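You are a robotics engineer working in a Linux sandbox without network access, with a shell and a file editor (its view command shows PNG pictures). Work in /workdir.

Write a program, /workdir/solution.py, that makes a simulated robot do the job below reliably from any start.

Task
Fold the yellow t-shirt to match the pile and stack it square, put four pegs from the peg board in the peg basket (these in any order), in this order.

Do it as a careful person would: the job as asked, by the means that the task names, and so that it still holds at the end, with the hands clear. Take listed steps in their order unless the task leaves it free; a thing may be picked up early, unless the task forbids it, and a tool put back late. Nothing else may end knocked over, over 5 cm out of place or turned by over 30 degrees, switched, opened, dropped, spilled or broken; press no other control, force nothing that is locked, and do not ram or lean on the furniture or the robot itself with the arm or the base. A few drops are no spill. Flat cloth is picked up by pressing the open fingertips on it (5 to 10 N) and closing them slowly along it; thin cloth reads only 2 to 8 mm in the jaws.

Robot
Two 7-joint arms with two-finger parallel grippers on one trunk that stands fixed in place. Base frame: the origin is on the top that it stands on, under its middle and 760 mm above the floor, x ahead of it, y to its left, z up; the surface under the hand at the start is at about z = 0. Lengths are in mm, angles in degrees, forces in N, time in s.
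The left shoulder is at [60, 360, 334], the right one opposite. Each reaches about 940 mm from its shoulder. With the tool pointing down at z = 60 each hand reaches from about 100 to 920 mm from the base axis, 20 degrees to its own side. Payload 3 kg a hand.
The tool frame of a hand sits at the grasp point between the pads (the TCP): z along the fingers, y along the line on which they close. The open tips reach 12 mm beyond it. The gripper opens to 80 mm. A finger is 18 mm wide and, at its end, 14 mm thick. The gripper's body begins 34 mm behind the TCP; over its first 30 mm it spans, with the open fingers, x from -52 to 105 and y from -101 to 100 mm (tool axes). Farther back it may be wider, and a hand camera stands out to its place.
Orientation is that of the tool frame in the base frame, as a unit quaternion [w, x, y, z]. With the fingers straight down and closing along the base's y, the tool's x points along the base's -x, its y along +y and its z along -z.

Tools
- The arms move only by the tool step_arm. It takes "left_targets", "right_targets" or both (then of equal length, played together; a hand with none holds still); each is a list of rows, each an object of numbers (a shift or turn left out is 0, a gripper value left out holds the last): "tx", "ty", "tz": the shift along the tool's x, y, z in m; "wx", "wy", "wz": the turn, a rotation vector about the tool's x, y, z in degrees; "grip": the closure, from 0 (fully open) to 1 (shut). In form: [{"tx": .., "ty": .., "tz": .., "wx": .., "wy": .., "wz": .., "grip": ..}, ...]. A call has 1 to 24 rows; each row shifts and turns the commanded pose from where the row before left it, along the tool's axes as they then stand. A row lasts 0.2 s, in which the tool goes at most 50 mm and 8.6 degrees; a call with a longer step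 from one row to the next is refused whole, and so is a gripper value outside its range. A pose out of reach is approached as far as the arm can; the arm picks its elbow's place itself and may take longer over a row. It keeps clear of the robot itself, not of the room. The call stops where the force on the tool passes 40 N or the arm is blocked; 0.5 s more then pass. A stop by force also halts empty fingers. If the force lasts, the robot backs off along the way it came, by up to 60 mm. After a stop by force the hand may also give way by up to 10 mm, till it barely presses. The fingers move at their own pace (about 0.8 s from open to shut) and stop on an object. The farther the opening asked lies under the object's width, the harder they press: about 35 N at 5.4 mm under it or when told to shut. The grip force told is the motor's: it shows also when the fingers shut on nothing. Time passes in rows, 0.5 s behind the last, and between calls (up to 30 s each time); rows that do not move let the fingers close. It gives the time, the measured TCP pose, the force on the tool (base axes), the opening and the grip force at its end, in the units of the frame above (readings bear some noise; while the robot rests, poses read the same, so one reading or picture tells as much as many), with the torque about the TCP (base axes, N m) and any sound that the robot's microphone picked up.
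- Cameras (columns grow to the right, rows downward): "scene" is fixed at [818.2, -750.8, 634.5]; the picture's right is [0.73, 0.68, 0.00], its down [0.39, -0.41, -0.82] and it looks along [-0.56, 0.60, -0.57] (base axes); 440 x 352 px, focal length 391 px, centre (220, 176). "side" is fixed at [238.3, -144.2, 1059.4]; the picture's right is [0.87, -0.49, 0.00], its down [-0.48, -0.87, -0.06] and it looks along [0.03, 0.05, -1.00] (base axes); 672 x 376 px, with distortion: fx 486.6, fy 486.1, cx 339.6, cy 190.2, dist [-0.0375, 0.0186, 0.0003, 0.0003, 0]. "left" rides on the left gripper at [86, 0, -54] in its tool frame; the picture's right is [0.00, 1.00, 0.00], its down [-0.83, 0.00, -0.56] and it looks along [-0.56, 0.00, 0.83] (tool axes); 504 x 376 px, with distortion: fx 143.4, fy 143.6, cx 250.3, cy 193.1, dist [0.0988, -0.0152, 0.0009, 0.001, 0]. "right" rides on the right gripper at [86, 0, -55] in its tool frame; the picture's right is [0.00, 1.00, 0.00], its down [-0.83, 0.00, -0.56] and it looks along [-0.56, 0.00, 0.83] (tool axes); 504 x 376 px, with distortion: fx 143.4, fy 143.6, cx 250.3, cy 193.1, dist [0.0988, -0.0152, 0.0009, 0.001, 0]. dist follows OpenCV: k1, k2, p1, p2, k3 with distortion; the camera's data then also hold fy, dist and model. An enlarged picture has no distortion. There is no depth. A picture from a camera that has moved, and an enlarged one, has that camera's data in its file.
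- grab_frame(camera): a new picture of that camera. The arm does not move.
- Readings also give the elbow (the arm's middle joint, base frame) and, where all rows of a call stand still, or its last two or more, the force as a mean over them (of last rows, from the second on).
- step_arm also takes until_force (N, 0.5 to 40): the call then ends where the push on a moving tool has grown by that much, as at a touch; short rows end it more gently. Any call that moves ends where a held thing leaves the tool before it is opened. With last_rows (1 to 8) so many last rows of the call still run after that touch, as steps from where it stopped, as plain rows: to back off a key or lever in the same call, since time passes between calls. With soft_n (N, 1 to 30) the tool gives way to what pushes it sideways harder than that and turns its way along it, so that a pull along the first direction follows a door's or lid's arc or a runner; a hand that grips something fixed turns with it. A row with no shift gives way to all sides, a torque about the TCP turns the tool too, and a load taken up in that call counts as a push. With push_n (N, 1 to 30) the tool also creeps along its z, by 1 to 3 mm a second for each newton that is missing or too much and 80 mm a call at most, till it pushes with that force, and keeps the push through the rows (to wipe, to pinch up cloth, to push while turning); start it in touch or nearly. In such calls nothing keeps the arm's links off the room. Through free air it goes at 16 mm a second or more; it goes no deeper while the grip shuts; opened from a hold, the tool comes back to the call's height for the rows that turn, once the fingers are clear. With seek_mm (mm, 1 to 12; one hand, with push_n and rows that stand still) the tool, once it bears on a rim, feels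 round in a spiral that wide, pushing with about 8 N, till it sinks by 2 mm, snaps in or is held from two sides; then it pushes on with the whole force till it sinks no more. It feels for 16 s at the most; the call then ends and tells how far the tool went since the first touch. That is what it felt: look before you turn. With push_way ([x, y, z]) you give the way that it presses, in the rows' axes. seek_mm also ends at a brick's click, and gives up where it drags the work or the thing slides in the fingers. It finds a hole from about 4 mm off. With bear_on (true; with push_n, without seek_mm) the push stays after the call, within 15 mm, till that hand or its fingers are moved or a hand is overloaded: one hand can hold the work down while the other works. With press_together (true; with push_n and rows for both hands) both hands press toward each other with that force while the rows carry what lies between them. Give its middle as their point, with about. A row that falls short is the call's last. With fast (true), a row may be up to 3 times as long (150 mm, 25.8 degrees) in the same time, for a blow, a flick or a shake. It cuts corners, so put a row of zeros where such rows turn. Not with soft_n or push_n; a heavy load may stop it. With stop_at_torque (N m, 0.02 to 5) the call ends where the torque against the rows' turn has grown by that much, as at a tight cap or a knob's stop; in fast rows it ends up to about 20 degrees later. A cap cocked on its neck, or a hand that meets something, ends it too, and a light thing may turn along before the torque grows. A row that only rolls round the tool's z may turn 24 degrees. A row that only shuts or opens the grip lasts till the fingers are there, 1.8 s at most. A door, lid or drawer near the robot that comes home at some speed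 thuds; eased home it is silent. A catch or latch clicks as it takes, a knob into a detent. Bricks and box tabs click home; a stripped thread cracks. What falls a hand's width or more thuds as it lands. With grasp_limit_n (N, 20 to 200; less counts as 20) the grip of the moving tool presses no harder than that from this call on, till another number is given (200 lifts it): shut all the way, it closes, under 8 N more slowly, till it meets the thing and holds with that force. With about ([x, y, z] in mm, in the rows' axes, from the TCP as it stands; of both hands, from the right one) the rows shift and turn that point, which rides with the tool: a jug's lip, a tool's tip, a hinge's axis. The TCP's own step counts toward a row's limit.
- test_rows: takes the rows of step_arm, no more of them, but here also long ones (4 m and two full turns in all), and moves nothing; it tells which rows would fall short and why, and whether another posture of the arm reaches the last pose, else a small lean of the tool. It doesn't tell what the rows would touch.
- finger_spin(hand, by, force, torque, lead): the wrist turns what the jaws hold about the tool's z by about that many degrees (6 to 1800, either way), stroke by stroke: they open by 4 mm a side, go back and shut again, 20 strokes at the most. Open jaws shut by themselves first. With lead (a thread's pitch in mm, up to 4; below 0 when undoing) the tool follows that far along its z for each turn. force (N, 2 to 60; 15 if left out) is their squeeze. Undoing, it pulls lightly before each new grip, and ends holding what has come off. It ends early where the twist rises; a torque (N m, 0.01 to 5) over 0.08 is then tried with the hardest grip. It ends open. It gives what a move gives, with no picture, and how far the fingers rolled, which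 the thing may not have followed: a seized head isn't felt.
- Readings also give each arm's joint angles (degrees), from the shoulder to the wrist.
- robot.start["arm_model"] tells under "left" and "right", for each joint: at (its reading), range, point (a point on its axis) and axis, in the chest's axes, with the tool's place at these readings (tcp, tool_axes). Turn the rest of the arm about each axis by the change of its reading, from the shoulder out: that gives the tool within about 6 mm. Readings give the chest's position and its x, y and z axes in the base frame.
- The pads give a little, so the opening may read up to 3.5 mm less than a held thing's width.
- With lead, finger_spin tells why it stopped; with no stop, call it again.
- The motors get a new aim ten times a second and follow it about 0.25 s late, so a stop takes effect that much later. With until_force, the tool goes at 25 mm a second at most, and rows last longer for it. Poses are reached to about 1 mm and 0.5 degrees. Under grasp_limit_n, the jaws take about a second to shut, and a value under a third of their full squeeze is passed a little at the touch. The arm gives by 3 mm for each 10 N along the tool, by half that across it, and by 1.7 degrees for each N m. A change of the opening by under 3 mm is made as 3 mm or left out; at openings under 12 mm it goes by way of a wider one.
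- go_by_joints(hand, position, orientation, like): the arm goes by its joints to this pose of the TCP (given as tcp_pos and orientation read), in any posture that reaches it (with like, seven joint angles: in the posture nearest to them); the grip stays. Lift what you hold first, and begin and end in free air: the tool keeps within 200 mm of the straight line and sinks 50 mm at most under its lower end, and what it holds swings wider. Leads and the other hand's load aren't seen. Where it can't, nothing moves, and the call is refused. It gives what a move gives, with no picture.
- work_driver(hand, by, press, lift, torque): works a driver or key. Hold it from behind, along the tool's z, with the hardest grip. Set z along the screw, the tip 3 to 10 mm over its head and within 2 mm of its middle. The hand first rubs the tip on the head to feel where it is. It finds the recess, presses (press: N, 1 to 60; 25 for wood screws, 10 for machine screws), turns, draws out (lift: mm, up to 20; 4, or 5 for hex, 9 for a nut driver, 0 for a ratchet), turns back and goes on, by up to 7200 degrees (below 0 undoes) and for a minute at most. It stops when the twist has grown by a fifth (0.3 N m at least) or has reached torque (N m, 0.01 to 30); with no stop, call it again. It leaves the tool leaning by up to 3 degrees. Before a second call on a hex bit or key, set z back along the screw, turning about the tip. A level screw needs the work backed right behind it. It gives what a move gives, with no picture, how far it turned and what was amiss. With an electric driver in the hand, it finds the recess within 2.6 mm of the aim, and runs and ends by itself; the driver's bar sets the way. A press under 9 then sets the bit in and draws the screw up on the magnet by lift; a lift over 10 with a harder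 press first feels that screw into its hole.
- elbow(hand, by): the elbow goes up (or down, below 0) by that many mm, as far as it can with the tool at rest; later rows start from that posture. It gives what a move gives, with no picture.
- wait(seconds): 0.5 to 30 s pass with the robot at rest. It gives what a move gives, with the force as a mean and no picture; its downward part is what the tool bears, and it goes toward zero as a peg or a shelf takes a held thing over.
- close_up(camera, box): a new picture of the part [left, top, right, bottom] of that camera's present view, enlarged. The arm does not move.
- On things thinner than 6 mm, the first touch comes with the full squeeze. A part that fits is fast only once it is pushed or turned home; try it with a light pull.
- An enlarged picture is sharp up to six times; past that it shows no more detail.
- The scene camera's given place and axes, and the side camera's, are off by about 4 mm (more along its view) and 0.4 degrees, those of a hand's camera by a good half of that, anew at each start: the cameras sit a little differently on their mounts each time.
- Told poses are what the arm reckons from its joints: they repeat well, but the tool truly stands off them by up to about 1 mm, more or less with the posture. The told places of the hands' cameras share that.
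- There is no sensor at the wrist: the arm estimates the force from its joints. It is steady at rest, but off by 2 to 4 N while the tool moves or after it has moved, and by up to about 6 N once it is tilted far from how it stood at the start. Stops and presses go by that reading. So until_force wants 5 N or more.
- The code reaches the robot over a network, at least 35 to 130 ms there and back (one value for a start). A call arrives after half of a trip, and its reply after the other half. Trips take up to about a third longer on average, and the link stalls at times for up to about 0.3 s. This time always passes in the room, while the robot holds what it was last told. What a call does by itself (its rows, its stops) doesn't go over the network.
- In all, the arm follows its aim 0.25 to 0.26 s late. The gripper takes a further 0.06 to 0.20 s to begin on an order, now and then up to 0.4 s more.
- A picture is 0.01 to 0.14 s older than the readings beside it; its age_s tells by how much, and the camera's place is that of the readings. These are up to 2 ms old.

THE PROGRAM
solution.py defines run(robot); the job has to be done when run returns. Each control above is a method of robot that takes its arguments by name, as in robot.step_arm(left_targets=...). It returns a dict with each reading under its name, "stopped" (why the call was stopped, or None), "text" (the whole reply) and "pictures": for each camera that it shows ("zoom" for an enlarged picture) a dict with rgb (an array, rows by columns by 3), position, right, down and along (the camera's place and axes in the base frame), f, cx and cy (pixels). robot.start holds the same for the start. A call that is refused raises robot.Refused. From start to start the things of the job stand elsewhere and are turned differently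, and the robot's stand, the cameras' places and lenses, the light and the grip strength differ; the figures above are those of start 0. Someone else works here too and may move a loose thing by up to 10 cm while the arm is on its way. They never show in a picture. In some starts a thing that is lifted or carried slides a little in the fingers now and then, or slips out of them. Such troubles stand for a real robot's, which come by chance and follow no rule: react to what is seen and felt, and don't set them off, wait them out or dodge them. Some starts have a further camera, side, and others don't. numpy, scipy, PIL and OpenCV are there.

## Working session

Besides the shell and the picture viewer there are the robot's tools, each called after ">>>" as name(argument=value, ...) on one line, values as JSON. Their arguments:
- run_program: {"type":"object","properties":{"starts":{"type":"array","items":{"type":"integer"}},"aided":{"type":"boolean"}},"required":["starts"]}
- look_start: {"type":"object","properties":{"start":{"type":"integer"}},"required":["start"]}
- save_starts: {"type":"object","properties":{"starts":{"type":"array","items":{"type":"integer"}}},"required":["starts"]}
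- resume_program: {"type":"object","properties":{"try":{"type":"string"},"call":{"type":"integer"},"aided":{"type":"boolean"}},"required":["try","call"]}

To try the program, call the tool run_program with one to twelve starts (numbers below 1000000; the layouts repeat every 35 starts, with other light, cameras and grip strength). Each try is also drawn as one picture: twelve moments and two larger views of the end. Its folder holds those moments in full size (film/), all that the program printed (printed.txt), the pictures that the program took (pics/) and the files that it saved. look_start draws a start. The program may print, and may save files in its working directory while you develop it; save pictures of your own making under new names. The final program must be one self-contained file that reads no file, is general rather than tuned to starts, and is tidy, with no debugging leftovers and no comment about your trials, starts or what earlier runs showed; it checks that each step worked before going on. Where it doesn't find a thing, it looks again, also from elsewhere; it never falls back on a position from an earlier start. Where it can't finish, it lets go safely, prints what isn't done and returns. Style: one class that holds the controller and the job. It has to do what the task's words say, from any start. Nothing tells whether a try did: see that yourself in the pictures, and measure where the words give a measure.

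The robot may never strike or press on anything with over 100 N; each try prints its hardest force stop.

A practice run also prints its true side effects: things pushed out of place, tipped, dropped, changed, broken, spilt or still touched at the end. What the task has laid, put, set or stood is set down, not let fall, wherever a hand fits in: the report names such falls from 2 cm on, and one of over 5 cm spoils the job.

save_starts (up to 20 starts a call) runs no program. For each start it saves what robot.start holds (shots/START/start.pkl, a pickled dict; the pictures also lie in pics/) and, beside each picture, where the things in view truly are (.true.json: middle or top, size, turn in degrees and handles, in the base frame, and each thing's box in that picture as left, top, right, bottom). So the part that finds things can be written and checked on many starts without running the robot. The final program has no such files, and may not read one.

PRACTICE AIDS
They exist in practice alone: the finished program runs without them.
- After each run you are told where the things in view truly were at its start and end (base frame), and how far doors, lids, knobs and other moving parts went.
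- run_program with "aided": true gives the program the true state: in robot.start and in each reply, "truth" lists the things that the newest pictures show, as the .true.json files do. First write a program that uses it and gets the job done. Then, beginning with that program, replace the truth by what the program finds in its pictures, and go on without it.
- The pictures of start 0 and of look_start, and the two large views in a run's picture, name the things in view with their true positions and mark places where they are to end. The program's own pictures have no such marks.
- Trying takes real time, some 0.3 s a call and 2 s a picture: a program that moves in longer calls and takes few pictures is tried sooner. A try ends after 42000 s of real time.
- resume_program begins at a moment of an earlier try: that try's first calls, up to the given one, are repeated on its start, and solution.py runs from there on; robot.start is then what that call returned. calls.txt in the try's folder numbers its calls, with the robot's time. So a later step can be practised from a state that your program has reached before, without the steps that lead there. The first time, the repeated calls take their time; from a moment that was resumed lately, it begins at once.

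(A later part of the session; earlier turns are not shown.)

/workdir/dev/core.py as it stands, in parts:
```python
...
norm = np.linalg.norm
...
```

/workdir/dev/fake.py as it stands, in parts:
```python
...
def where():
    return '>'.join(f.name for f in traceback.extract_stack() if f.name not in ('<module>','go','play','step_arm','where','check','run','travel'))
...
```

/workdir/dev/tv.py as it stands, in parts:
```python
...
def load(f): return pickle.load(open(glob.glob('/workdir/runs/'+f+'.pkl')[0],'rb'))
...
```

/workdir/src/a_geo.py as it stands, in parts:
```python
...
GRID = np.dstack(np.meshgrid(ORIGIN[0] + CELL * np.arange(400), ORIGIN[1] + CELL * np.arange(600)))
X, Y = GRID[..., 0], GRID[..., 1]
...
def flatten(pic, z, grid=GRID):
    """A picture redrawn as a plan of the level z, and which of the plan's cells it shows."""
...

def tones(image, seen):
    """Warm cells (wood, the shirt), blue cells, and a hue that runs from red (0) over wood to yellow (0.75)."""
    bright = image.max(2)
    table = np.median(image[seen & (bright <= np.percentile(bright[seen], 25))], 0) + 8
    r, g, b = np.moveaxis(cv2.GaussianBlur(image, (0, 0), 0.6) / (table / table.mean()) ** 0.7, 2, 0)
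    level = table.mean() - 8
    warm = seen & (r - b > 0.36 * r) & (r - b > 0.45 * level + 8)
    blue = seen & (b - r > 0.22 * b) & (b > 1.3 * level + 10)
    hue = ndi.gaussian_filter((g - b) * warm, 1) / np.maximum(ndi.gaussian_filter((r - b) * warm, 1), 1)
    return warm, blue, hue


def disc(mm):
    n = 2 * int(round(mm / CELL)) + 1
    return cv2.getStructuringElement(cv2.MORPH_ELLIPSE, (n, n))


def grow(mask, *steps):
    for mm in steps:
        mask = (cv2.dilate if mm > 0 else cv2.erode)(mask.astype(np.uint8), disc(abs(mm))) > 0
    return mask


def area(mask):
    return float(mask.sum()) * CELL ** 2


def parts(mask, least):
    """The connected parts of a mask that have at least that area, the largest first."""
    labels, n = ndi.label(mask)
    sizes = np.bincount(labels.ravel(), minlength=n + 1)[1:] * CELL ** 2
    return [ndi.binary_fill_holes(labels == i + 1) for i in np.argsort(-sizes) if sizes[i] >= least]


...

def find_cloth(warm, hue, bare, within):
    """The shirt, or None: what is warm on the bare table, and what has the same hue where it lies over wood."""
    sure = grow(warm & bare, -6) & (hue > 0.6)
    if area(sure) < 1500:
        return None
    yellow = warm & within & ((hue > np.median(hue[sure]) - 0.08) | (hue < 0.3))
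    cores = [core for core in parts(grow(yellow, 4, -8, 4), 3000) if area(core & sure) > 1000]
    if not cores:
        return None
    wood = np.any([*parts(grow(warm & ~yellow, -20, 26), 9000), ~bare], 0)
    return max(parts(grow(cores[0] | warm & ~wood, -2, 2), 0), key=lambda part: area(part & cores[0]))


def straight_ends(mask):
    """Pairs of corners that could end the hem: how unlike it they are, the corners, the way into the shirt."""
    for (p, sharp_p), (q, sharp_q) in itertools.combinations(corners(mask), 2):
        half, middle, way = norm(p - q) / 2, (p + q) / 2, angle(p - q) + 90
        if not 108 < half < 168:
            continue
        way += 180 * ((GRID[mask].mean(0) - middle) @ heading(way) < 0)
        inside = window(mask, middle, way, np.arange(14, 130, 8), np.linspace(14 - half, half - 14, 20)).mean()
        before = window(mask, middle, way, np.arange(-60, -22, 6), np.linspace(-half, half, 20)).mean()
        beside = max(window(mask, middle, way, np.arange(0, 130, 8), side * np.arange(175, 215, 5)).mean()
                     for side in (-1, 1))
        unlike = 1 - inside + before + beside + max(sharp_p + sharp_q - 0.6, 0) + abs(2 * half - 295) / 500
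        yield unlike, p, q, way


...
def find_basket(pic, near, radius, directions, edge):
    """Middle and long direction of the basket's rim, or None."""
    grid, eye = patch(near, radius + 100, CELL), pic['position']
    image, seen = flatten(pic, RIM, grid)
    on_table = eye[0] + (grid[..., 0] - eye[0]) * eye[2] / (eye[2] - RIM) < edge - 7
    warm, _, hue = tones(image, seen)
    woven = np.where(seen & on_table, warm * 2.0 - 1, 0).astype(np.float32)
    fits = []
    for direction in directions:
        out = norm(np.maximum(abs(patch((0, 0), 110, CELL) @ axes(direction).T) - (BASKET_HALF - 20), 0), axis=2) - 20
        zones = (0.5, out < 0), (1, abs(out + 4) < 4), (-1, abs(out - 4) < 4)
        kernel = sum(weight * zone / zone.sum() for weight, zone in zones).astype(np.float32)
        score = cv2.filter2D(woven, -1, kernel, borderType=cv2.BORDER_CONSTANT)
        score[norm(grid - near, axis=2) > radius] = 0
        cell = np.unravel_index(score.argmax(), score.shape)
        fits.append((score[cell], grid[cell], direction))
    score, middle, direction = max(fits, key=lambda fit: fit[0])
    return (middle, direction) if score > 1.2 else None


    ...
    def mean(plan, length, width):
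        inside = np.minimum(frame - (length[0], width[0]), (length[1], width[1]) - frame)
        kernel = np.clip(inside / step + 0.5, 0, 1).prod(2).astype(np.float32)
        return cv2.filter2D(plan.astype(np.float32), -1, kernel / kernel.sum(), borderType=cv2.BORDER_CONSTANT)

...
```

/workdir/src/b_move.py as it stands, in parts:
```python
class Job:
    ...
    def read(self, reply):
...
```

View /workdir/tmp/o.jpg

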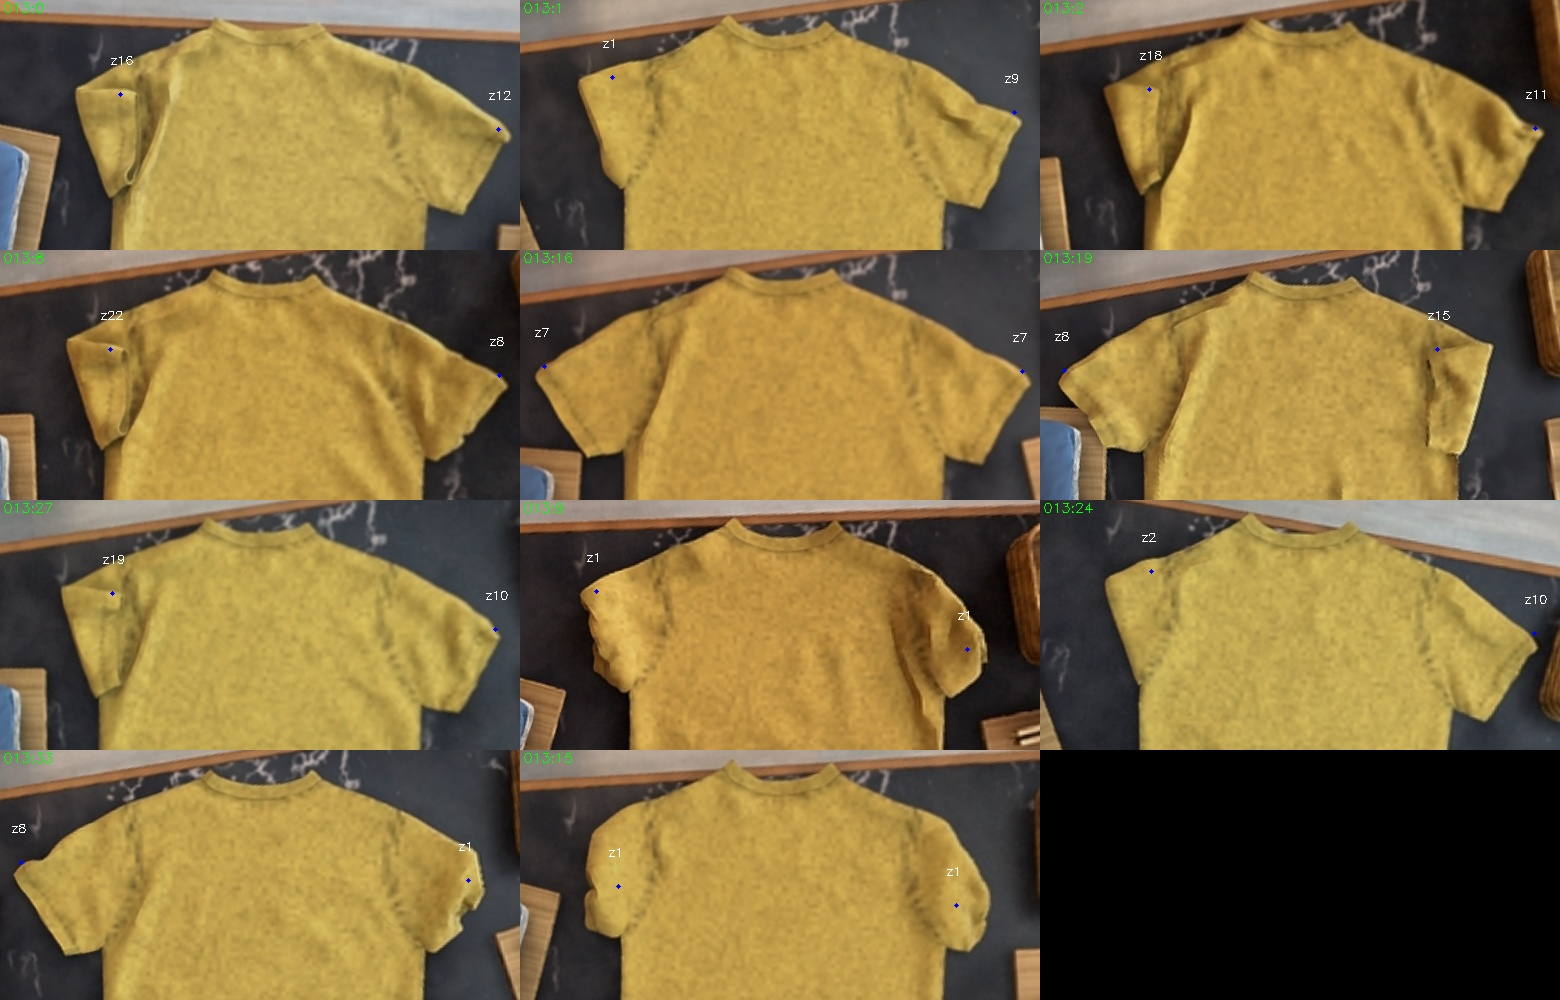

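```bash
cd /workdir; for s in 2 8; do echo == $s; awk '/_pile /{p=1} p' runs/013_start$s/log.txt | head -48 | cut -c1-210; done; echo == 15; awk '/_pile /{p=1} p' runs/013_start15/log.txt | head -24 | cut -c1-330
```

```text
== 2
    keep 05_pile [[161.0, -149.0, 10.0], [216.0, 154.0, 17.0], [569.0, 98.0, 18.0], [474.0, -278.0, 11.0]] [606.0, -60.0, 3.0] 0.96 22.0
    keep 06_flip [[161.0, -149.0, 10.0], [216.0, 154.0, 17.0], [569.0, 98.0, 18.0], [474.0, -278.0, 11.0]] [606.0, -60.0, 3.0] 0.96 22.0
[1554| 74.2] pinch 7 L 570 132 140 (-0 -2 -0) F 1 0 -1 w30.2 g0 j19/-1 R 241 152 140 (-1 0 0) F -2 0 -0 w30.2 g0 j17/21
[1557| 75.2] pinch 2 L 570 131 72 (-0 -1 0) F 1 2 0 w30.2 g0 j27/-3 R 240 153 72 (1 -1 0) F -1 -1 0 w30.2 g0 j26/18
[1579| 77.8] pinch {'until_force': 5} 10 L 568 130 22 (1 -0 0) F 2 -0 1 w30.2 g0 j34/-3 R 241 152 22 (-1 1 0) F 1 1 1 w30.2 g0 j33/15
[1734| 84.2] pinch {'push_n': 7} 5 L 569 130 17 (-1 -0 5) F -0 1 7 w4.2 g9 j35/-3 R 242 152 15 (-0 -1 7) F 0 -0 7 w2.3 g26 j34/14
[1828| 87.7] flip 11 L 538 -43 26 (-0 -1 4) F -0 2 2 w3.8 g9 j45/-1 R 223 49 27 (1 1 3) F -1 0 0 w2.2 g26 j27/-6
[1850| 88.6] flip 1 L 538 -42 26 (-0 -1 0) F 0 2 1 w13.8 g0 j45/-1 R 223 49 27 (0 -0 0) F -1 0 -0 w14.2 g0 j27/-6
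[1875| 89.6] flip 2 L 530 -77 30 (1 0 0) F 1 3 0 w13.9 g1 j47/0 R 216 15 31 (-0 0 -0) F -1 1 -2 w14.2 g0 j25/-9
[1906| 95.3] clear 12 L 340 -55 560 (0 -2 0) F 1 2 -1 w39.8 g0 j1/23 R 400 -399 340 (0 -1 -0) F -2 -1 0 w40.2 g0 j57/132
[1927|101.3] clear joints right R 400 -400 340 (0 -0 0) F -1 0 -1 w40.2 g0 j-37/0
    keep 07_flip [[161.0, -144.0, 9.0], [198.0, 37.0, 10.0], [524.0, -98.0, 8.0], [473.0, -277.0, 11.0]] [605.0, -59.0, 3.0] 0.76 32.0
[1933|103.6] pinch 6 L 186 -141 140 (1 -1 -0) F 2 2 -1 w29.8 g0 j14/29 R 468 -268 141 (-0 -0 -1) F -1 0 1 w30.2 g0 j0/11
[1936|104.6] pinch 2 L 187 -142 72 (-0 -0 0) F 1 2 0 w29.8 g0 j24/22 R 468 -268 72 (-1 -0 0) F -0 0 1 w30.2 g0 j12/8
[1954|107.2] pinch {'until_force': 5} 10 L 187 -142 22 (0 0 0) F 2 2 2 w29.8 g0 j31/17 R 468 -268 22 (-1 0 -0) F -1 1 -0 w30.2 g0 j21/4
[2081|113.7] pinch {'push_n': 7} 5 R 469 -268 14 (-0 -1 8) F -2 -0 7 w4.2 g6 j23/3 L 187 -143 15 (-0 0 7) F 1 1 5 w2.3 g26 j32/16
    WEAK ['right']
[2100|114.8] pinch 2 R 469 -268 15 (0 0 -0) F -2 -0 5 w3.2 g26 j23/3
[2213|118.9] flip 14 L 206 -40 28 (-0 0 2) F -0 4 2 w2.3 g26 j27/13 R 514 -22 27 (-0 0 3) F -2 1 2 w3.2 g26 j39/6
[2377|124.5] flip 1 L 206 -40 28 (-0 -0 0) F 1 4 1 w14.4 g0 j27/13 R 514 -22 27 (0 -0 0) F -2 1 2 w14.0 g0 j39/6
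[2413|125.5] flip 2 L 211 -5 31 (1 -1 0) F 1 1 0 w14.4 g0 j25/12 R 519 13 31 (0 0 0) F -2 0 0 w14.2 g0 j42/7
[2455|129.2] clear 12 L 339 -61 561 (1 3 -1) F 0 2 -1 w40.4 g0 j-3/134 R 399 -400 339 (1 -0 1) F -1 0 -1 w40.2 g0 j-38/-8
[2471|134.0] clear joints left L 340 -59 560 (0 1 0) F 1 2 -1 w40.4 g0 j2/12
    strip [394.8, -22.5] -7.2 424.3 166.4
    keep 08_strip [[182.0, -27.0, 19.0], [197.0, 28.0, 11.0], [524.0, -94.0, 7.0], [521.0, 33.0, 30.0]] [603.0, -57.0, 2.0] 0.48 39.0
[2482|137.7] pinch 6 L 598 18 141 (-2 -0 -1) F -0 1 -0 w40.4 g0 j32/27 R 585 -114 140 (-1 1 -0) F 0 -0 0 w40.2 g0 j21/6
[2496|139.1] pinch 4 L 596 18 26 (1 -0 -0) F 1 2 1 w40.4 g0 j45/22 R 583 -113 26 (1 0 0) F -0 -0 -1 w40.2 g0 j35/4
[2564|141.3] pinch {'push_n': 7} 5 L 597 17 16 (-1 1 10) F 0 1 7 w3.6 g26 j46/21 R 584 -112 16 (-1 -1 10) F -1 -0 7 w3.8 g26 j37/4
[2666|144.9] lift_strip 12 L 398 39 483 (1 3 4) F 1 2 -2 w3.5 g26 j30/129 R 384 -88 483 (2 1 4) F 0 0 -1 w3.5 g26 j-25/13
    keep 09_hang [[345.0, -42.0, 67.0], [345.0, 20.0, 75.0], [383.0, -81.0, 412.0], [299.0, -16.0, 369.0]] [406.0, -38.0, 464.0] 0.09 486.0
    lean 21.0 low 52.9
[2750|147.9] lay_on_pile 12 L 378 370 484 (0 0 -2) F 1 0 1 w3.5 g26 j70/141 R 376 243 482 (1 -1 -0) F -2 -0 0 w3.5 g26 j27/29
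    keep 10_overL [[350.0, 292.0, 65.0], [329.0, 356.0, 74.0], [374.0, 251.0, 407.0], [343.0, 222.0, 337.0]] [394.0, 294.0, 464.0] 0.07 487.0
    keep 11_over [[355.0, 294.0, 65.0], [327.0, 357.0, 75.0], [374.0, 252.0, 407.0], [343.0, 222.0, 337.0]] [394.0, 294.0, 464.0] 0.07 487.0
[2990|154.1] lay_on_pile 20 L 308 372 104 (-0 -1 1) F 2 2 0 w3.4 g26 j45/93 R 306 242 105 (1 1 -0) F -1 0 0 w3.4 g26 j44/32
    keep 12_down [[339.0, 291.0, 58.0], [338.0, 345.0, 58.0], [337.0, 252.0, 74.0], [397.0, 209.0, 60.0]] [317.0, 294.0, 85.0] 0.23 108.0
[3131|159.8] lay_on_pile 1 L 308 372 104 (-0 0 0) F 2 2 -0 w16.4 g0 j45/93 R 306 242 105 (0 0 0) F -2 0 1 w16.5 g0 j44/32
[3159|161.1] lay_on_pile 2 L 286 371 104 (-0 0 1) F -0 1 -1 w16.4 g0 j37/100 R 285 243 105 (0 -0 -0) F -3 -0 1 w16.4 g0 j43/33
[3192|163.0] lay_on_pile 6 L 413 370 282 (0 0 -0) F 1 1 -0 w16.4 g0 j52/126 R 413 241 282 (-1 0 0) F -1 1 -0 w16.4 g0 j32/28
[3200|165.2] clear 8 L 374 296 480 (0 -1 -0) F 2 1 -0 w40.4 g0 j47/152 R 402 -400 338 (-2 -0 2) F -1 1 0 w40.4 g0 j-37/-4
[3216|170.4] clear joints left L 374 296 480 (0 -1 0) F 1 3 0 w40.4 g0 j-40/0
    keep 13_stack [[338.0, 291.0, 58.0], [340.0, 346.0, 56.0], [338.0, 253.0, 77.0], [398.0, 210.0, 59.0]] [261.0, 299.0, 33.0] 0.26 96.0
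    stack [-15.1, -5.0] 1.5 [223.6, 158.7] edges 20.6 out 22.4 red 3208.0
    TRUE {'centre': [389.0, 300.0, 69.0], 'corners': [[253.0, 366.0, 45.0], [254.0, 238.0, 44.0], [480.0, 226.0, 74.0], [479.0, 395.0, 68.0]], 'top_z': 96.0, 'own_corners': [[338.0, 291.0, 58.0], [340.0, 346.0,
[3222|173.0] clear 5 L 516 116 171 (-1 -0 -1) F -1 1 -0 w70.5 g0 j8/-1 R 401 -400 340 (-1 -0 0) F -1 1 -0 w40.4 g0 j-37/-4
    keep 14_oblique [[338.0, 291.0, 58.0], [340.0, 346.0, 56.0], [338.0, 253.0, 77.0], [398.0, 210.0, 59.0]] [261.0, 299.0, 33.0] 0.26 96.0
[3230|175.6] clear 6 L 420 480 518 (0 0 2) F 0 2 -1 w70.5 g0 j-33/-18 R 400 -400 340 (0 0 0) F -1 0 -1 w40.4 g0 j-37/-4
    keep 15_final [[338.0, 291.0, 58.0], [340.0, 346.0, 56.0], [338.0, 253.0, 77.0], [398.0, 210.0, 59.0]] [261.0, 299.0, 33.0] 0.26 96.0
== 8
    keep 05_pile [[193.0, -138.0, 14.0], [249.0, 164.0, 19.0], [552.0, 116.0, 22.0], [470.0, -265.0, 8.0]] [599.0, -42.0, 2.0] 0.89 28.0
    keep 06_flip [[193.0, -138.0, 14.0], [249.0, 164.0, 19.0], [552.0, 116.0, 22.0], [470.0, -265.0, 8.0]] [599.0, -42.0, 2.0] 0.89 28.0
[1655| 70.2] pinch 7 L 560 146 141 (-0 0 -1) F -1 2 0 w29.5 g0 j16/-7 R 252 166 141 (3 0 -1) F -2 1 -2 w29.9 g0 j18/0
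[1660| 71.9] pinch 2 L 560 147 71 (-0 -0 1) F -1 0 1 w29.5 g0 j26/-8 R 255 166 72 (-0 0 -0) F 0 2 -1 w29.9 g0 j27/-2
[1687| 74.7] pinch {'until_force': 5} 11 L 560 147 22 (-0 -0 -0) F -1 0 1 w29.5 g0 j33/-8 R 254 166 22 (0 0 0) F -2 1 -2 w29.9 g0 j34/0
[1760| 77.5] pinch {'push_n': 7} 5 L 560 148 18 (-0 -1 5) F -2 1 9 w3.5 g36 j33/-8 R 255 167 15 (-0 -1 7) F -2 -1 7 w2.4 g36 j35/0
[1838| 80.5] flip 11 L 529 -25 28 (0 -0 2) F -1 2 1 w3.5 g36 j42/-8 R 236 60 26 (1 1 4) F -1 2 -0 w2.2 g36 j28/13
[1981| 86.0] flip 1 L 529 -25 28 (0 0 0) F -1 1 1 w13.4 g0 j42/-7 R 236 61 26 (0 -0 0) F -1 2 -0 w14.3 g0 j28/13
[2005| 87.0] flip 2 L 523 -59 31 (-0 -1 0) F -1 1 1 w13.4 g0 j44/-6 R 229 26 31 (-0 0 -1) F -1 2 0 w14.3 g0 j26/14
[2035| 90.3] clear 12 L 340 -56 560 (-0 0 -0) F -1 0 0 w39.6 g0 j1/18 R 401 -398 340 (-1 -2 -0) F -1 1 -1 w40.3 g0 j-37/5
    keep 07_flip [[189.0, -122.0, 14.0], [200.0, 57.0, 5.0], [512.0, -79.0, 9.0], [461.0, -261.0, 8.0]] [597.0, -43.0, 2.0] 0.7 33.0
[2044| 93.6] pinch 6 L 263 -90 341 (-70 -32 -201) F -0 -0 2 w29.5 g0 j-6/20 R 434 -299 207 (16 49 -67) F -0 1 -1 w30.4 g0 j-24/-51
[2048| 95.3] pinch joints left L 193 -122 140 (-0 -0 -0) F -1 0 0 w29.5 g0 j10/13
[2055| 97.5] pinch joints right R 451 -250 140 (-1 -1 -0) F -1 0 -1 w30.4 g0 j0/-3
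[2058| 98.6] pinch 2 L 193 -122 72 (0 -0 0) F 0 0 2 w29.5 g0 j20/11 R 451 -251 72 (-0 1 -0) F -0 -0 -2 w30.4 g0 j11/-4
[2086|101.5] pinch {'until_force': 5} 11 L 193 -121 22 (0 -1 0) F -2 -0 1 w29.5 g0 j28/8 R 450 -250 22 (-0 0 0) F -0 2 -1 w30.4 g0 j20/-4
[2236|107.8] pinch {'push_n': 7} 5 R 451 -251 16 (-0 0 6) F -2 2 6 w4.4 g9 j22/-5 L 193 -122 16 (-0 1 6) F -0 1 7 w2.0 g36 j29/8
[2333|111.2] flip 14 L 209 -31 27 (0 -0 3) F -2 -1 1 w1.8 g36 j27/21 R 495 -0 26 (1 1 4) F -0 0 1 w4.2 g9 j39/7
[2374|112.2] flip 1 L 209 -31 27 (0 0 0) F -2 -1 1 w13.9 g0 j27/21 R 494 -1 26 (0 0 -0) F 0 0 1 w14.3 g0 j39/7
[2410|113.2] flip 2 L 215 3 32 (0 0 -0) F -1 0 1 w13.9 g0 j25/21 R 500 34 30 (1 -0 0) F 0 -0 -2 w14.3 g0 j42/8
[2461|117.7] clear 12 L 342 -54 560 (-2 -1 0) F -0 1 0 w39.8 g0 j-1/137 R 400 -400 339 (-0 -0 1) F -0 1 -2 w40.3 g0 j-38/-9
[2479|123.3] clear joints left L 340 -55 560 (-0 0 0) F -1 1 3 w39.8 g0 j-1/147
    strip [392.2, 3.1] -4.1 411.1 169.0
    keep 08_strip [[198.0, -22.0, 7.0], [196.0, 49.0, 3.0], [518.0, -56.0, 9.0], [505.0, 21.0, 28.0]] [599.0, -25.0, 2.0] 0.46 37.0
[2493|127.7] pinch 6 L 575 56 141 (-1 0 -1) F -1 -0 2 w39.8 g0 j36/51 R 582 -76 141 (2 -1 -1) F -1 1 -1 w40.3 g0 j23/6
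    refused left [574.3, 56.4, 140.0]
[2508|129.2] pinch 4 L 574 56 26 (-0 0 0) F -1 1 2 w39.8 g0 j48/39 R 584 -77 25 (0 0 1) F 0 2 -1 w40.3 g0 j37/5
[2569|131.4] pinch {'push_n': 7} 5 L 574 56 20 (0 0 6) F -1 1 6 w2.4 g36 j48/39 R 584 -77 17 (-0 -0 8) F -2 1 8 w1.3 g36 j38/5
[2608|132.7] lift_strip 12 L 555 57 93 (-180 12 394) F -1 -1 0 w2.4 g36 j42/51 R 563 -75 89 (-178 13 398) F 0 -0 -3 w0.0 g26 j27/7
       stopped in row 3 (right hand): the held thing left the tool; the commanded pose is now the measured one []
    TROUBLE stopped in row 3 (right hand): the held thing left the tool; the commanded pose is now the measured one fold_shirt>lift_strip>go>play
[2651|134.7] recover 1 L 555 57 92 (-0 0 1) F -1 -0 1 w36.5 g0 j42/51 R 564 -75 89 (-0 -0 0) F 0 -0 -3 w36.1 g0 j27/7
[2660|137.7] clear 9 L 341 -111 560 (-1 1 -0) F -0 1 0 w40.5 g0 j-20/119 R 399 -399 340 (1 -1 -0) F 0 2 -1 w40.0 g0 j-38/-8
[2673|142.4] clear joints left L 340 -110 560 (-0 -0 0) F -1 0 2 w40.5 g0 j12/-1
[2683|145.0] clear 7 L 400 399 340 (-0 1 0) F -1 0 1 w40.5 g0 j-49/-39 R 484 -307 330 (-1 -0 0) F -2 1 -2 w34.1 g0 j-17/8
    basket [[539.0, -373.7], 100] {'centre': [540.0, -375.0, 25.0], 'size': [150.0, 130.0, 50.0], 'yaw': 100.0, 'tilt': 0, 'foot_top_z': [0.0, 50.0]}
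    pegs [[0.8799999952316284, [365.0, -387.7], 85], [0.8500000238418579, [411.0, -389.7], 95], [0.8399999737739563, [319.0, -385.7], 90], [0.8199999928474426, [275.0, -381.7], 85]]
    keep 09_pegs
    plan 0.17 right [411.0, -389.7] 95.0 [0.0, 0.0] 34.0 True
[2707|151.4] clear 3 L 401 401 341 (-1 -1 -1) F -1 0 1 w40.5 g0 j-48/-39 R 411 -390 135 (0 0 0) F -2 2 -0 w34.1 g0 j-9/-11
    close [[0.9900000095367432, [365.0, -387.7], 86], [0.9599999785423279, [409.0, -391.7], 92], [0.9200000166893005, [320.0, -388.7], 92]] [[407.0, -391.0, 18.0], 92.0]
    keep 10_close
    plan 0.07 right [409.0, -391.7] 92.0 [0.0, 0.0] 34.0 True
[2720|154.6] take_peg 1 R 409 -392 135 (0 0 0) F -1 2 -1 w34.1 g0 j-9/-10
[2723|156.0] take_peg 4 R 409 -391 44 (-0 -1 -0) F -1 2 -1 w34.1 g0 j12/-5
[2733|159.0] take_peg {'until_force': 5} 13 R 410 -392 22 (-1 0 -8) F -2 2 -1 w34.1 g0 j17/-1
       stopped in row 12 (right hand): the force on the tool changed by as much as was asked; the commanded pose now lies on the row's line, as far along as the tool got []
[2736|159.8] take_peg 1 R 410 -392 24 (0 0 -0) F -2 2 -2 w34.1 g0 j17/-1
== 15
    keep 08_pile [[189.0, -165.0, 2.0], [218.0, 153.0, 6.0], [522.0, 137.0, 1.0], [483.0, -200.0, 1.0]] [619.0, -31.0, 3.0] 0.94 34.0
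    keep 09_flip [[189.0, -165.0, 2.0], [218.0, 153.0, 6.0], [522.0, 137.0, 1.0], [483.0, -200.0, 1.0]] [619.0, -31.0, 3.0] 0.94 34.0
[2664|139.0] pinch 7 L 566 150 141 (-2 -0 -1) F -1 -1 2 w29.8 g0 j17/5 R 240 148 141 (2 -0 -1) F -2 -1 0 w29.7 g0 j16/-20
[2668|140.7] pinch 2 L 564 150 72 (0 -0 -0) F 2 -0 1 w29.8 g0 j26/3 R 242 148 73 (-0 -0 -1) F 0 0 -2 w29.7 g0 j26/-18
[2700|143.5] pinch {'until_force': 5} 11 L 564 150 22 (0 0 -0) F 1 0 2 w29.8 g0 j33/2 R 242 148 22 (-1 -1 -0) F 0 -1 1 w29.7 g0 j33/-14
[2754|145.7] pinch {'push_n': 7} 5 L 565 151 17 (-0 -1 5) F -0 -0 6 w3.6 g23 j34/2 R 243 148 14 (-1 -0 8) F 1 -2 6 w2.5 g23 j34/-14
[2842|148.5] flip 11 L 553 -11 28 (-0 0 2) F -1 -1 2 w3.4 g24 j44/4 R 234 39 27 (1 1 3) F -0 -1 -1 w2.4 g23 j34/43
[2876|149.5] flip 1 L 552 -10 27 (0 -0 1) F -2 -2 1 w13.5 g0 j44/4 R 234 39 27 (-0 0 0) F -1 -1 -1 w14.4 g0 j34/43
[2910|150.5] flip 2 L 550 -46 31 (-1 0 0) F 2 1 2 w13.7 g0 j47/5 R 232 4 31 (-0 -0 0) F -0 -0 -0 w14.4 g0 j33/47
[2943|154.0] clear 12 L 340 -37 560 (-0 -1 0) F 0 0 3 w39.4 g0 j-2/32 R 400 -401 339 (-0 1 1) F -1 -0 -2 w40.4 g0 j-37/1
    keep 10_flip [[184.0, -153.0, 2.0], [204.0, 10.0, 21.0], [544.0, 6.0, 21.0], [479.0, -199.0, 1.0]] [619.0, -34.0, 5.0] 0.69 36.0
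[2955|156.9] pinch 6 L 278 -87 364 (-72 -58 -224) F -1 -1 2 w29.5 g0 j-6/33 R 445 -306 239 (43 94 -99) F 2 1 1 w30.4 g0 j-27/-47
[2960|158.6] pinch joints left L 206 -145 140 (0 0 -0) F 2 -1 0 w29.5 g0 j14/10
[2966|161.0] pinch joints right R 487 -212 140 (0 -0 0) F 2 -1 1 w30.4 g0 j5/8
[2968|162.0] pinch 2 L 207 -144 71 (-0 0 1) F 0 -0 1 w29.5 g0 j23/9 R 488 -212 73 (-1 -0 -1) F 2 -1 -1 w30.4 g0 j16/5
[2995|164.8] pinch {'until_force': 5} 11 L 206 -144 22 (-0 -0 -0) F 1 -0 -0 w29.5 g0 j30/6 R 489 -212 22 (-1 0 0) F 2 -2 -2 w30.4 g0 j24/2
[3138|171.2] pinch {'push_n': 7} 5 R 489 -213 16 (0 1 6) F -0 -0 7 w4.0 g7 j25/1 L 206 -145 15 (0 1 8) F -1 0 7 w2.4 g23 j32/5
    WEAK ['right']
[3162|172.2] pinch 2 R 489 -213 16 (-0 0 0) F -0 -0 7 w3.1 g23 j25/1
[3216|175.3] flip 12 L 213 -54 28 (-0 -1 2) F 0 -2 0 w2.4 g23 j28/18 R 502 -31 27 (1 1 3) F 1 -2 1 w3.1 g23 j37/9
[3233|176.2] flip 1 L 213 -54 28 (-0 0 0) F 0 -1 0 w14.4 g0 j28/18 R 502 -30 26 (0 -0 0) F 2 -1 1 w13.9 g0 j37/9
[3250|177.2] flip 2 L 216 -20 32 (0 1 0) F 1 -1 -0 w14.4 g0 j26/18 R 504 4 30 (0 1 0) F 1 -1 -0 w14.1 g0 j39/10
[3282|182.1] clear 12 L 342 -38 560 (-2 0 0) F 1 0 1 w40.4 g0 j1/137 R 401 -398 340 (-1 -2 -0) F -1 0 -2 w40.0 g0 j-37/-4
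[3291|187.3] clear joints left L 340 -38 560 (-0 0 0) F -0 0 -0 w40.4 g0 j1/164
```

```bash
cd /workdir; cat > tmp/t11.py <<'E'
import sys,glob,pickle,numpy as np,cv2
exec(open('/workdir/src/a_geo.py').read())
seenst=set()
for f in sorted(glob.glob('runs/01[0-3]_start*/01_survey.pkl')+glob.glob('runs/00[89]_start*/01_survey.pkl'),reverse=True):
    s=f.split('start')[1].split('/')[0]
    if s in seenst: continue
    d=pickle.load(open(f,'rb'))
    if not d['truth']: continue
    seenst.add(s)
    im,seen=flatten(d['pic'],5); warm,blue,hue=tones(im,seen)
    t=[t for t in d['truth'] if t['name'].startswith('yellow')][0]
    heap=min(parts(grow(warm,-8,8),8000),key=lambda p:norm(GRID[p].mean(0)-t['centre'][:2]))
    bright=im.max(2); table=np.median(im[seen&(bright<=np.percentile(bright[seen],25))],0)+8
    L=np.log(cv2.GaussianBlur(im,(0,0),1.2)/(table/table.mean())**0.7+4)
    a,b=L[...,0]-L[...,1],L[...,1]-L[...,2]
    rest=grow(warm&~grow(heap,10),-3); edge=d.get('edge') or 575
    red=grow(warm&(hue<0.3),6)
    out=[]
    for k in (1.4,):
        T=b-k*a
        for m,p in ((grow(heap,-3)&warm&~red,(1,10,50)),(rest&(Y>180)&(X<edge-15)&(X>150),(50,90,99)),(rest&(Y<-180)&(X<edge-15)&(X>150),(50,90,99)),(rest&(abs(X-edge)<8),(50,90,99)),(rest&(X>edge+25),(50,90,99))):
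            out.append(' '.join('%5.2f'%v for v in np.percentile(T[m],p)) if m.sum()>20 else '        -        ')
    print('%3s'%s,' | '.join(out),table.round())
E
python3 tmp/t11.py
```

```text
  9  0.28  0.39  0.48 |  0.12  0.14  0.15 |  0.13  0.24  0.41 | -0.05  0.02  0.07 |  0.04  0.10  0.11 [36. 32. 33.]
  8  0.24  0.40  0.49 |  0.11  0.15  0.16 |  0.12  0.29  0.41 | -0.06 -0.02  0.01 |  0.01  0.06  0.07 [45. 42. 42.]
 33  0.35  0.42  0.50 |  0.14  0.16  0.17 |  0.13  0.15  0.21 | -0.02  0.00  0.02 |  0.04  0.06  0.07 [53. 51. 54.]
 27  0.30  0.43  0.52 |  0.13  0.16  0.17 |  0.14  0.20  0.29 | -0.03  0.03  0.11 |  0.02  0.04  0.06 [46. 46. 48.]
 26  0.29  0.39  0.50 |  0.14  0.16  0.17 |  0.15  0.25  0.50 | -0.01  0.20  0.22 |  0.09  0.13  0.14 [46. 43. 44.]
 24  0.30  0.41  0.49 |  0.13  0.15  0.17 |  0.15  0.21  0.24 | -0.03  0.00  0.11 |  0.01  0.03  0.05 [57. 58. 63.]
  2  0.23  0.41  0.51 |  0.13  0.16  0.18 |  0.15  0.31  0.40 | -0.04  0.15  0.25 |  0.04  0.08  0.09 [41. 38. 38.]
 19  0.27  0.44  0.51 |  0.12  0.15  0.17 |  0.16  0.26  0.39 | -0.02 -0.00  0.01 |  0.04  0.07  0.08 [50. 47. 50.]
 16  0.27  0.40  0.50 |  0.09  0.11  0.12 |  0.12  0.13  0.14 | -0.06 -0.03 -0.02 | -0.00  0.02  0.04 [51. 46. 47.]
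 15  0.31  0.42  0.50 |  0.14  0.16  0.17 |  0.14  0.22  0.27 | -0.02  0.01  0.04 |  0.04  0.08  0.09 [62. 58. 60.]
  1  0.29  0.40  0.48 |  0.11  0.14  0.15 |  0.12  0.13  0.23 | -0.05 -0.01  0.11 |  0.01  0.03  0.04 [57. 55. 56.]
  0  0.24  0.38  0.48 |  0.12  0.14  0.15 |  0.11  0.16  0.20 | -0.05 -0.00  0.02 |  0.00  0.04  0.05 [55. 56. 62.]
  4  0.33  0.42  0.52 |  0.15  0.17  0.19 |  0.16  0.24  0.45 | -0.02  0.07  0.14 |  0.06  0.10  0.11 [41. 38. 36.]
 34  0.30  0.39  0.48 |  0.13  0.16  0.17 |  0.13  0.20  0.33 | -0.03  0.04  0.11 |  0.04  0.08  0.09 [39. 43. 49.]
 25  0.29  0.42  0.51 |  0.15  0.17  0.19 |  0.15  0.19  0.33 | -0.02  0.01  0.04 |  0.06  0.09  0.11 [51. 48. 47.]
 20  0.33  0.44  0.54 |  0.15  0.18  0.20 |  0.17  0.33  0.46 | -0.01  0.19  0.23 |  0.08  0.11  0.13 [40. 35. 35.]
 12  0.32  0.43  0.51 |  0.13  0.16  0.18 |  0.14  0.19  0.29 | -0.03  0.01  0.08 |  0.02  0.04  0.06 [70. 63. 63.]
 11  0.33  0.40  0.49 |  0.13  0.14  0.15 |  0.12  0.24  0.29 | -0.02  0.01  0.03 |  0.03  0.06  0.08 [63. 59. 62.]
  3  0.26  0.39  0.48 |  0.11  0.14  0.15 |  0.12  0.19  0.23 | -0.06  0.07  0.16 |  0.01  0.04  0.05 [55. 52. 54.]
 18  0.28  0.39  0.48 |  0.12  0.14  0.15 |  0.13  0.19  0.25 | -0.04  0.05  0.10 |  0.00  0.03  0.04 [61. 56. 58.]
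 31  0.20  0.38  0.48 |  0.13  0.16  0.17 |  0.15  0.20  0.40 | -0.02  0.08  0.19 |  0.05  0.10  0.12 [51. 42. 40.]
 30  0.29  0.41  0.49 |  0.13  0.15  0.16 |  0.14  0.21  0.26 | -0.02  0.02  0.06 |  0.03  0.07  0.08 [56. 52. 56.]
 23  0.22  0.38  0.46 |  0.12  0.15  0.17 |  0.12  0.20  0.37 | -0.05  0.06  0.18 |  0.04  0.07  0.09 [46. 43. 44.]
 21  0.24  0.38  0.48 |  0.14  0.16  0.18 |  0.14  0.21  0.24 | -0.03  0.00  0.03 |  0.05  0.10  0.11 [60. 57. 60.]
  6  0.24  0.39  0.48 |  0.12  0.15  0.16 |  0.11  0.19  0.44 | -0.04  0.05  0.13 |  0.03  0.07  0.08 [41. 39. 39.]
 10  0.29  0.40  0.51 |  0.14  0.17  0.18 |  0.16  0.23  0.33 |  0.01  0.20  0.25 |  0.08  0.13  0.14 [56. 53. 53.]
```

```bash
cd /workdir; cp -r src src_013; python3 - <<'E'
import re
p='src/a_geo.py'; s=open(p).read()
a=s.index('def tones'); b=s.index('def disc')
s=s[:a]+'''def tones(image, seen):
    """The warm cells (wood and the shirt), the blue ones, and of the warm ones the yellow and the red."""
    bright = image.max(2)
    table = np.median(image[seen & (bright <= np.percentile(bright[seen], 25))], 0) + 8
    balanced, level = image / (table / table.mean()) ** 0.7, table.mean() - 8
    r, g, b = np.moveaxis(cv2.GaussianBlur(balanced, (0, 0), 0.6), 2, 0)
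    warm = seen & (r - b > 0.36 * r) & (r - b > 0.3 * level + 8)
    blue = seen & (b - r > 0.22 * b) & (b > 1.3 * level + 10)
    tint = np.log(cv2.GaussianBlur(balanced, (0, 0), 1.0) + 4) @ (-1.4, 2.4, -1)
    return warm & (r - b > 0.45 * level + 8), blue, warm & (tint > 0.28), warm & (tint < -0.4)


'''+s[b:]
a=s.index('def find_cloth'); b=s.index('def straight_ends')
s=s[:a]+'''def find_cloth(yellow, red):
    """The largest yellow thing, with its red print, or None."""
    found = parts(grow(yellow | grow(red, -2, 8, -6), 4, -4, -4, 4), 8000)
    return next((part for part in found if area(part & yellow) > 0.5 * area(part)), None)


'''+s[b:]
s=s.replace("warm, _, hue = tones(image, seen)\n    woven = np.where(seen & on_table, warm * 2.0 - 1, 0)","woven = np.where(seen & on_table, tones(image, seen)[0] * 2.0 - 1, 0)")
open(p,'w').write(s)
E
cat > tmp/t12.py <<'E'
import sys,glob,pickle,numpy as np,cv2
cv2.setNumThreads(1)
exec(open('/workdir/src/a_geo.py').read())
R=[]
fs=[f for f in sorted(glob.glob('runs/01[0-3]_start*/*.pkl')) if f.split('_')[-1][:-4] in ('hem','spread','flip','strip','stack')]
for f in fs:
    d=pickle.load(open(f,'rb'))
    if d.get('mask') is None: continue
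    old=np.unpackbits(d['mask'])[:X.size].reshape(X.shape)>0
    z=68 if 'stack' in f else 12 if 'strip' in f or 'flip' in f else 6
    im,seen=flatten(d['pic'],z); warm,blue,yel,red=tones(im,seen)
    new=find_cloth(yel&(X<(d.get('edge') or 630)+30),red)
    if new is None: print('none',f); continue
    R.append((area(grow(new&~old,-2)),area(grow(old&~new,-2)),area(new)-area(old),area(grow(new,-4)&red),f,im,old,new))
print(len(R),np.percentile([r[2] for r in R],[0,10,50,90,100]))
ims=[]
for k in (0,1):
    for r in sorted(R,key=lambda r:-r[k])[:6]:
        print(r[:5]); im=np.ascontiguousarray(np.clip(r[5],0,255).astype(np.uint8)[...,::-1])
        for m,c in ((r[6],(255,0,255)),(r[7],(0,255,0))): cv2.drawContours(im,cv2.findContours(m.astype(np.uint8),0,1)[0],-1,c,1)
        y=int(np.clip((GRID[r[7]][:,1].mean()+600)/2-140,0,320)); ims.append(im[y:y+280,70:360][::-1])
cv2.imwrite('tmp/o.jpg',np.vstack([np.hstack(ims[:6]),np.hstack(ims[6:])]))
E
python3 tmp/t12.py
```

```text
85 [-6656.  -4487.2 -1540.   3237.6  8348. ]
(7480.0, 0.0, 8348.0, 3216.0, 'runs/011_start18/15_stack.pkl')
(6336.0, 56.0, 6228.0, 0.0, 'runs/013_start26/02_spread.pkl')
(6056.0, 156.0, 6044.0, 0.0, 'runs/013_start26/04_spread.pkl')
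(5684.0, 0.0, 6232.0, 3008.0, 'runs/011_start1/12_stack.pkl')
(5172.0, 40.0, 4204.0, 0.0, 'runs/013_start26/07_spread.pkl')
(5052.0, 44.0, 4232.0, 0.0, 'runs/013_start26/06_spread.pkl')
(0.0, 1428.0, -6656.0, 0.0, 'runs/013_start16/06_flip.pkl')
(0.0, 840.0, -5604.0, 0.0, 'runs/013_start33/08_flip.pkl')
(0.0, 724.0, -5420.0, 0.0, 'runs/013_start8/06_flip.pkl')
(0.0, 600.0, -4680.0, 0.0, 'runs/013_start15/09_flip.pkl')
(0.0, 564.0, -4780.0, 0.0, 'runs/013_start19/06_flip.pkl')
(0.0, 492.0, -5364.0, 0.0, 'runs/013_start0/06_flip.pkl')
```

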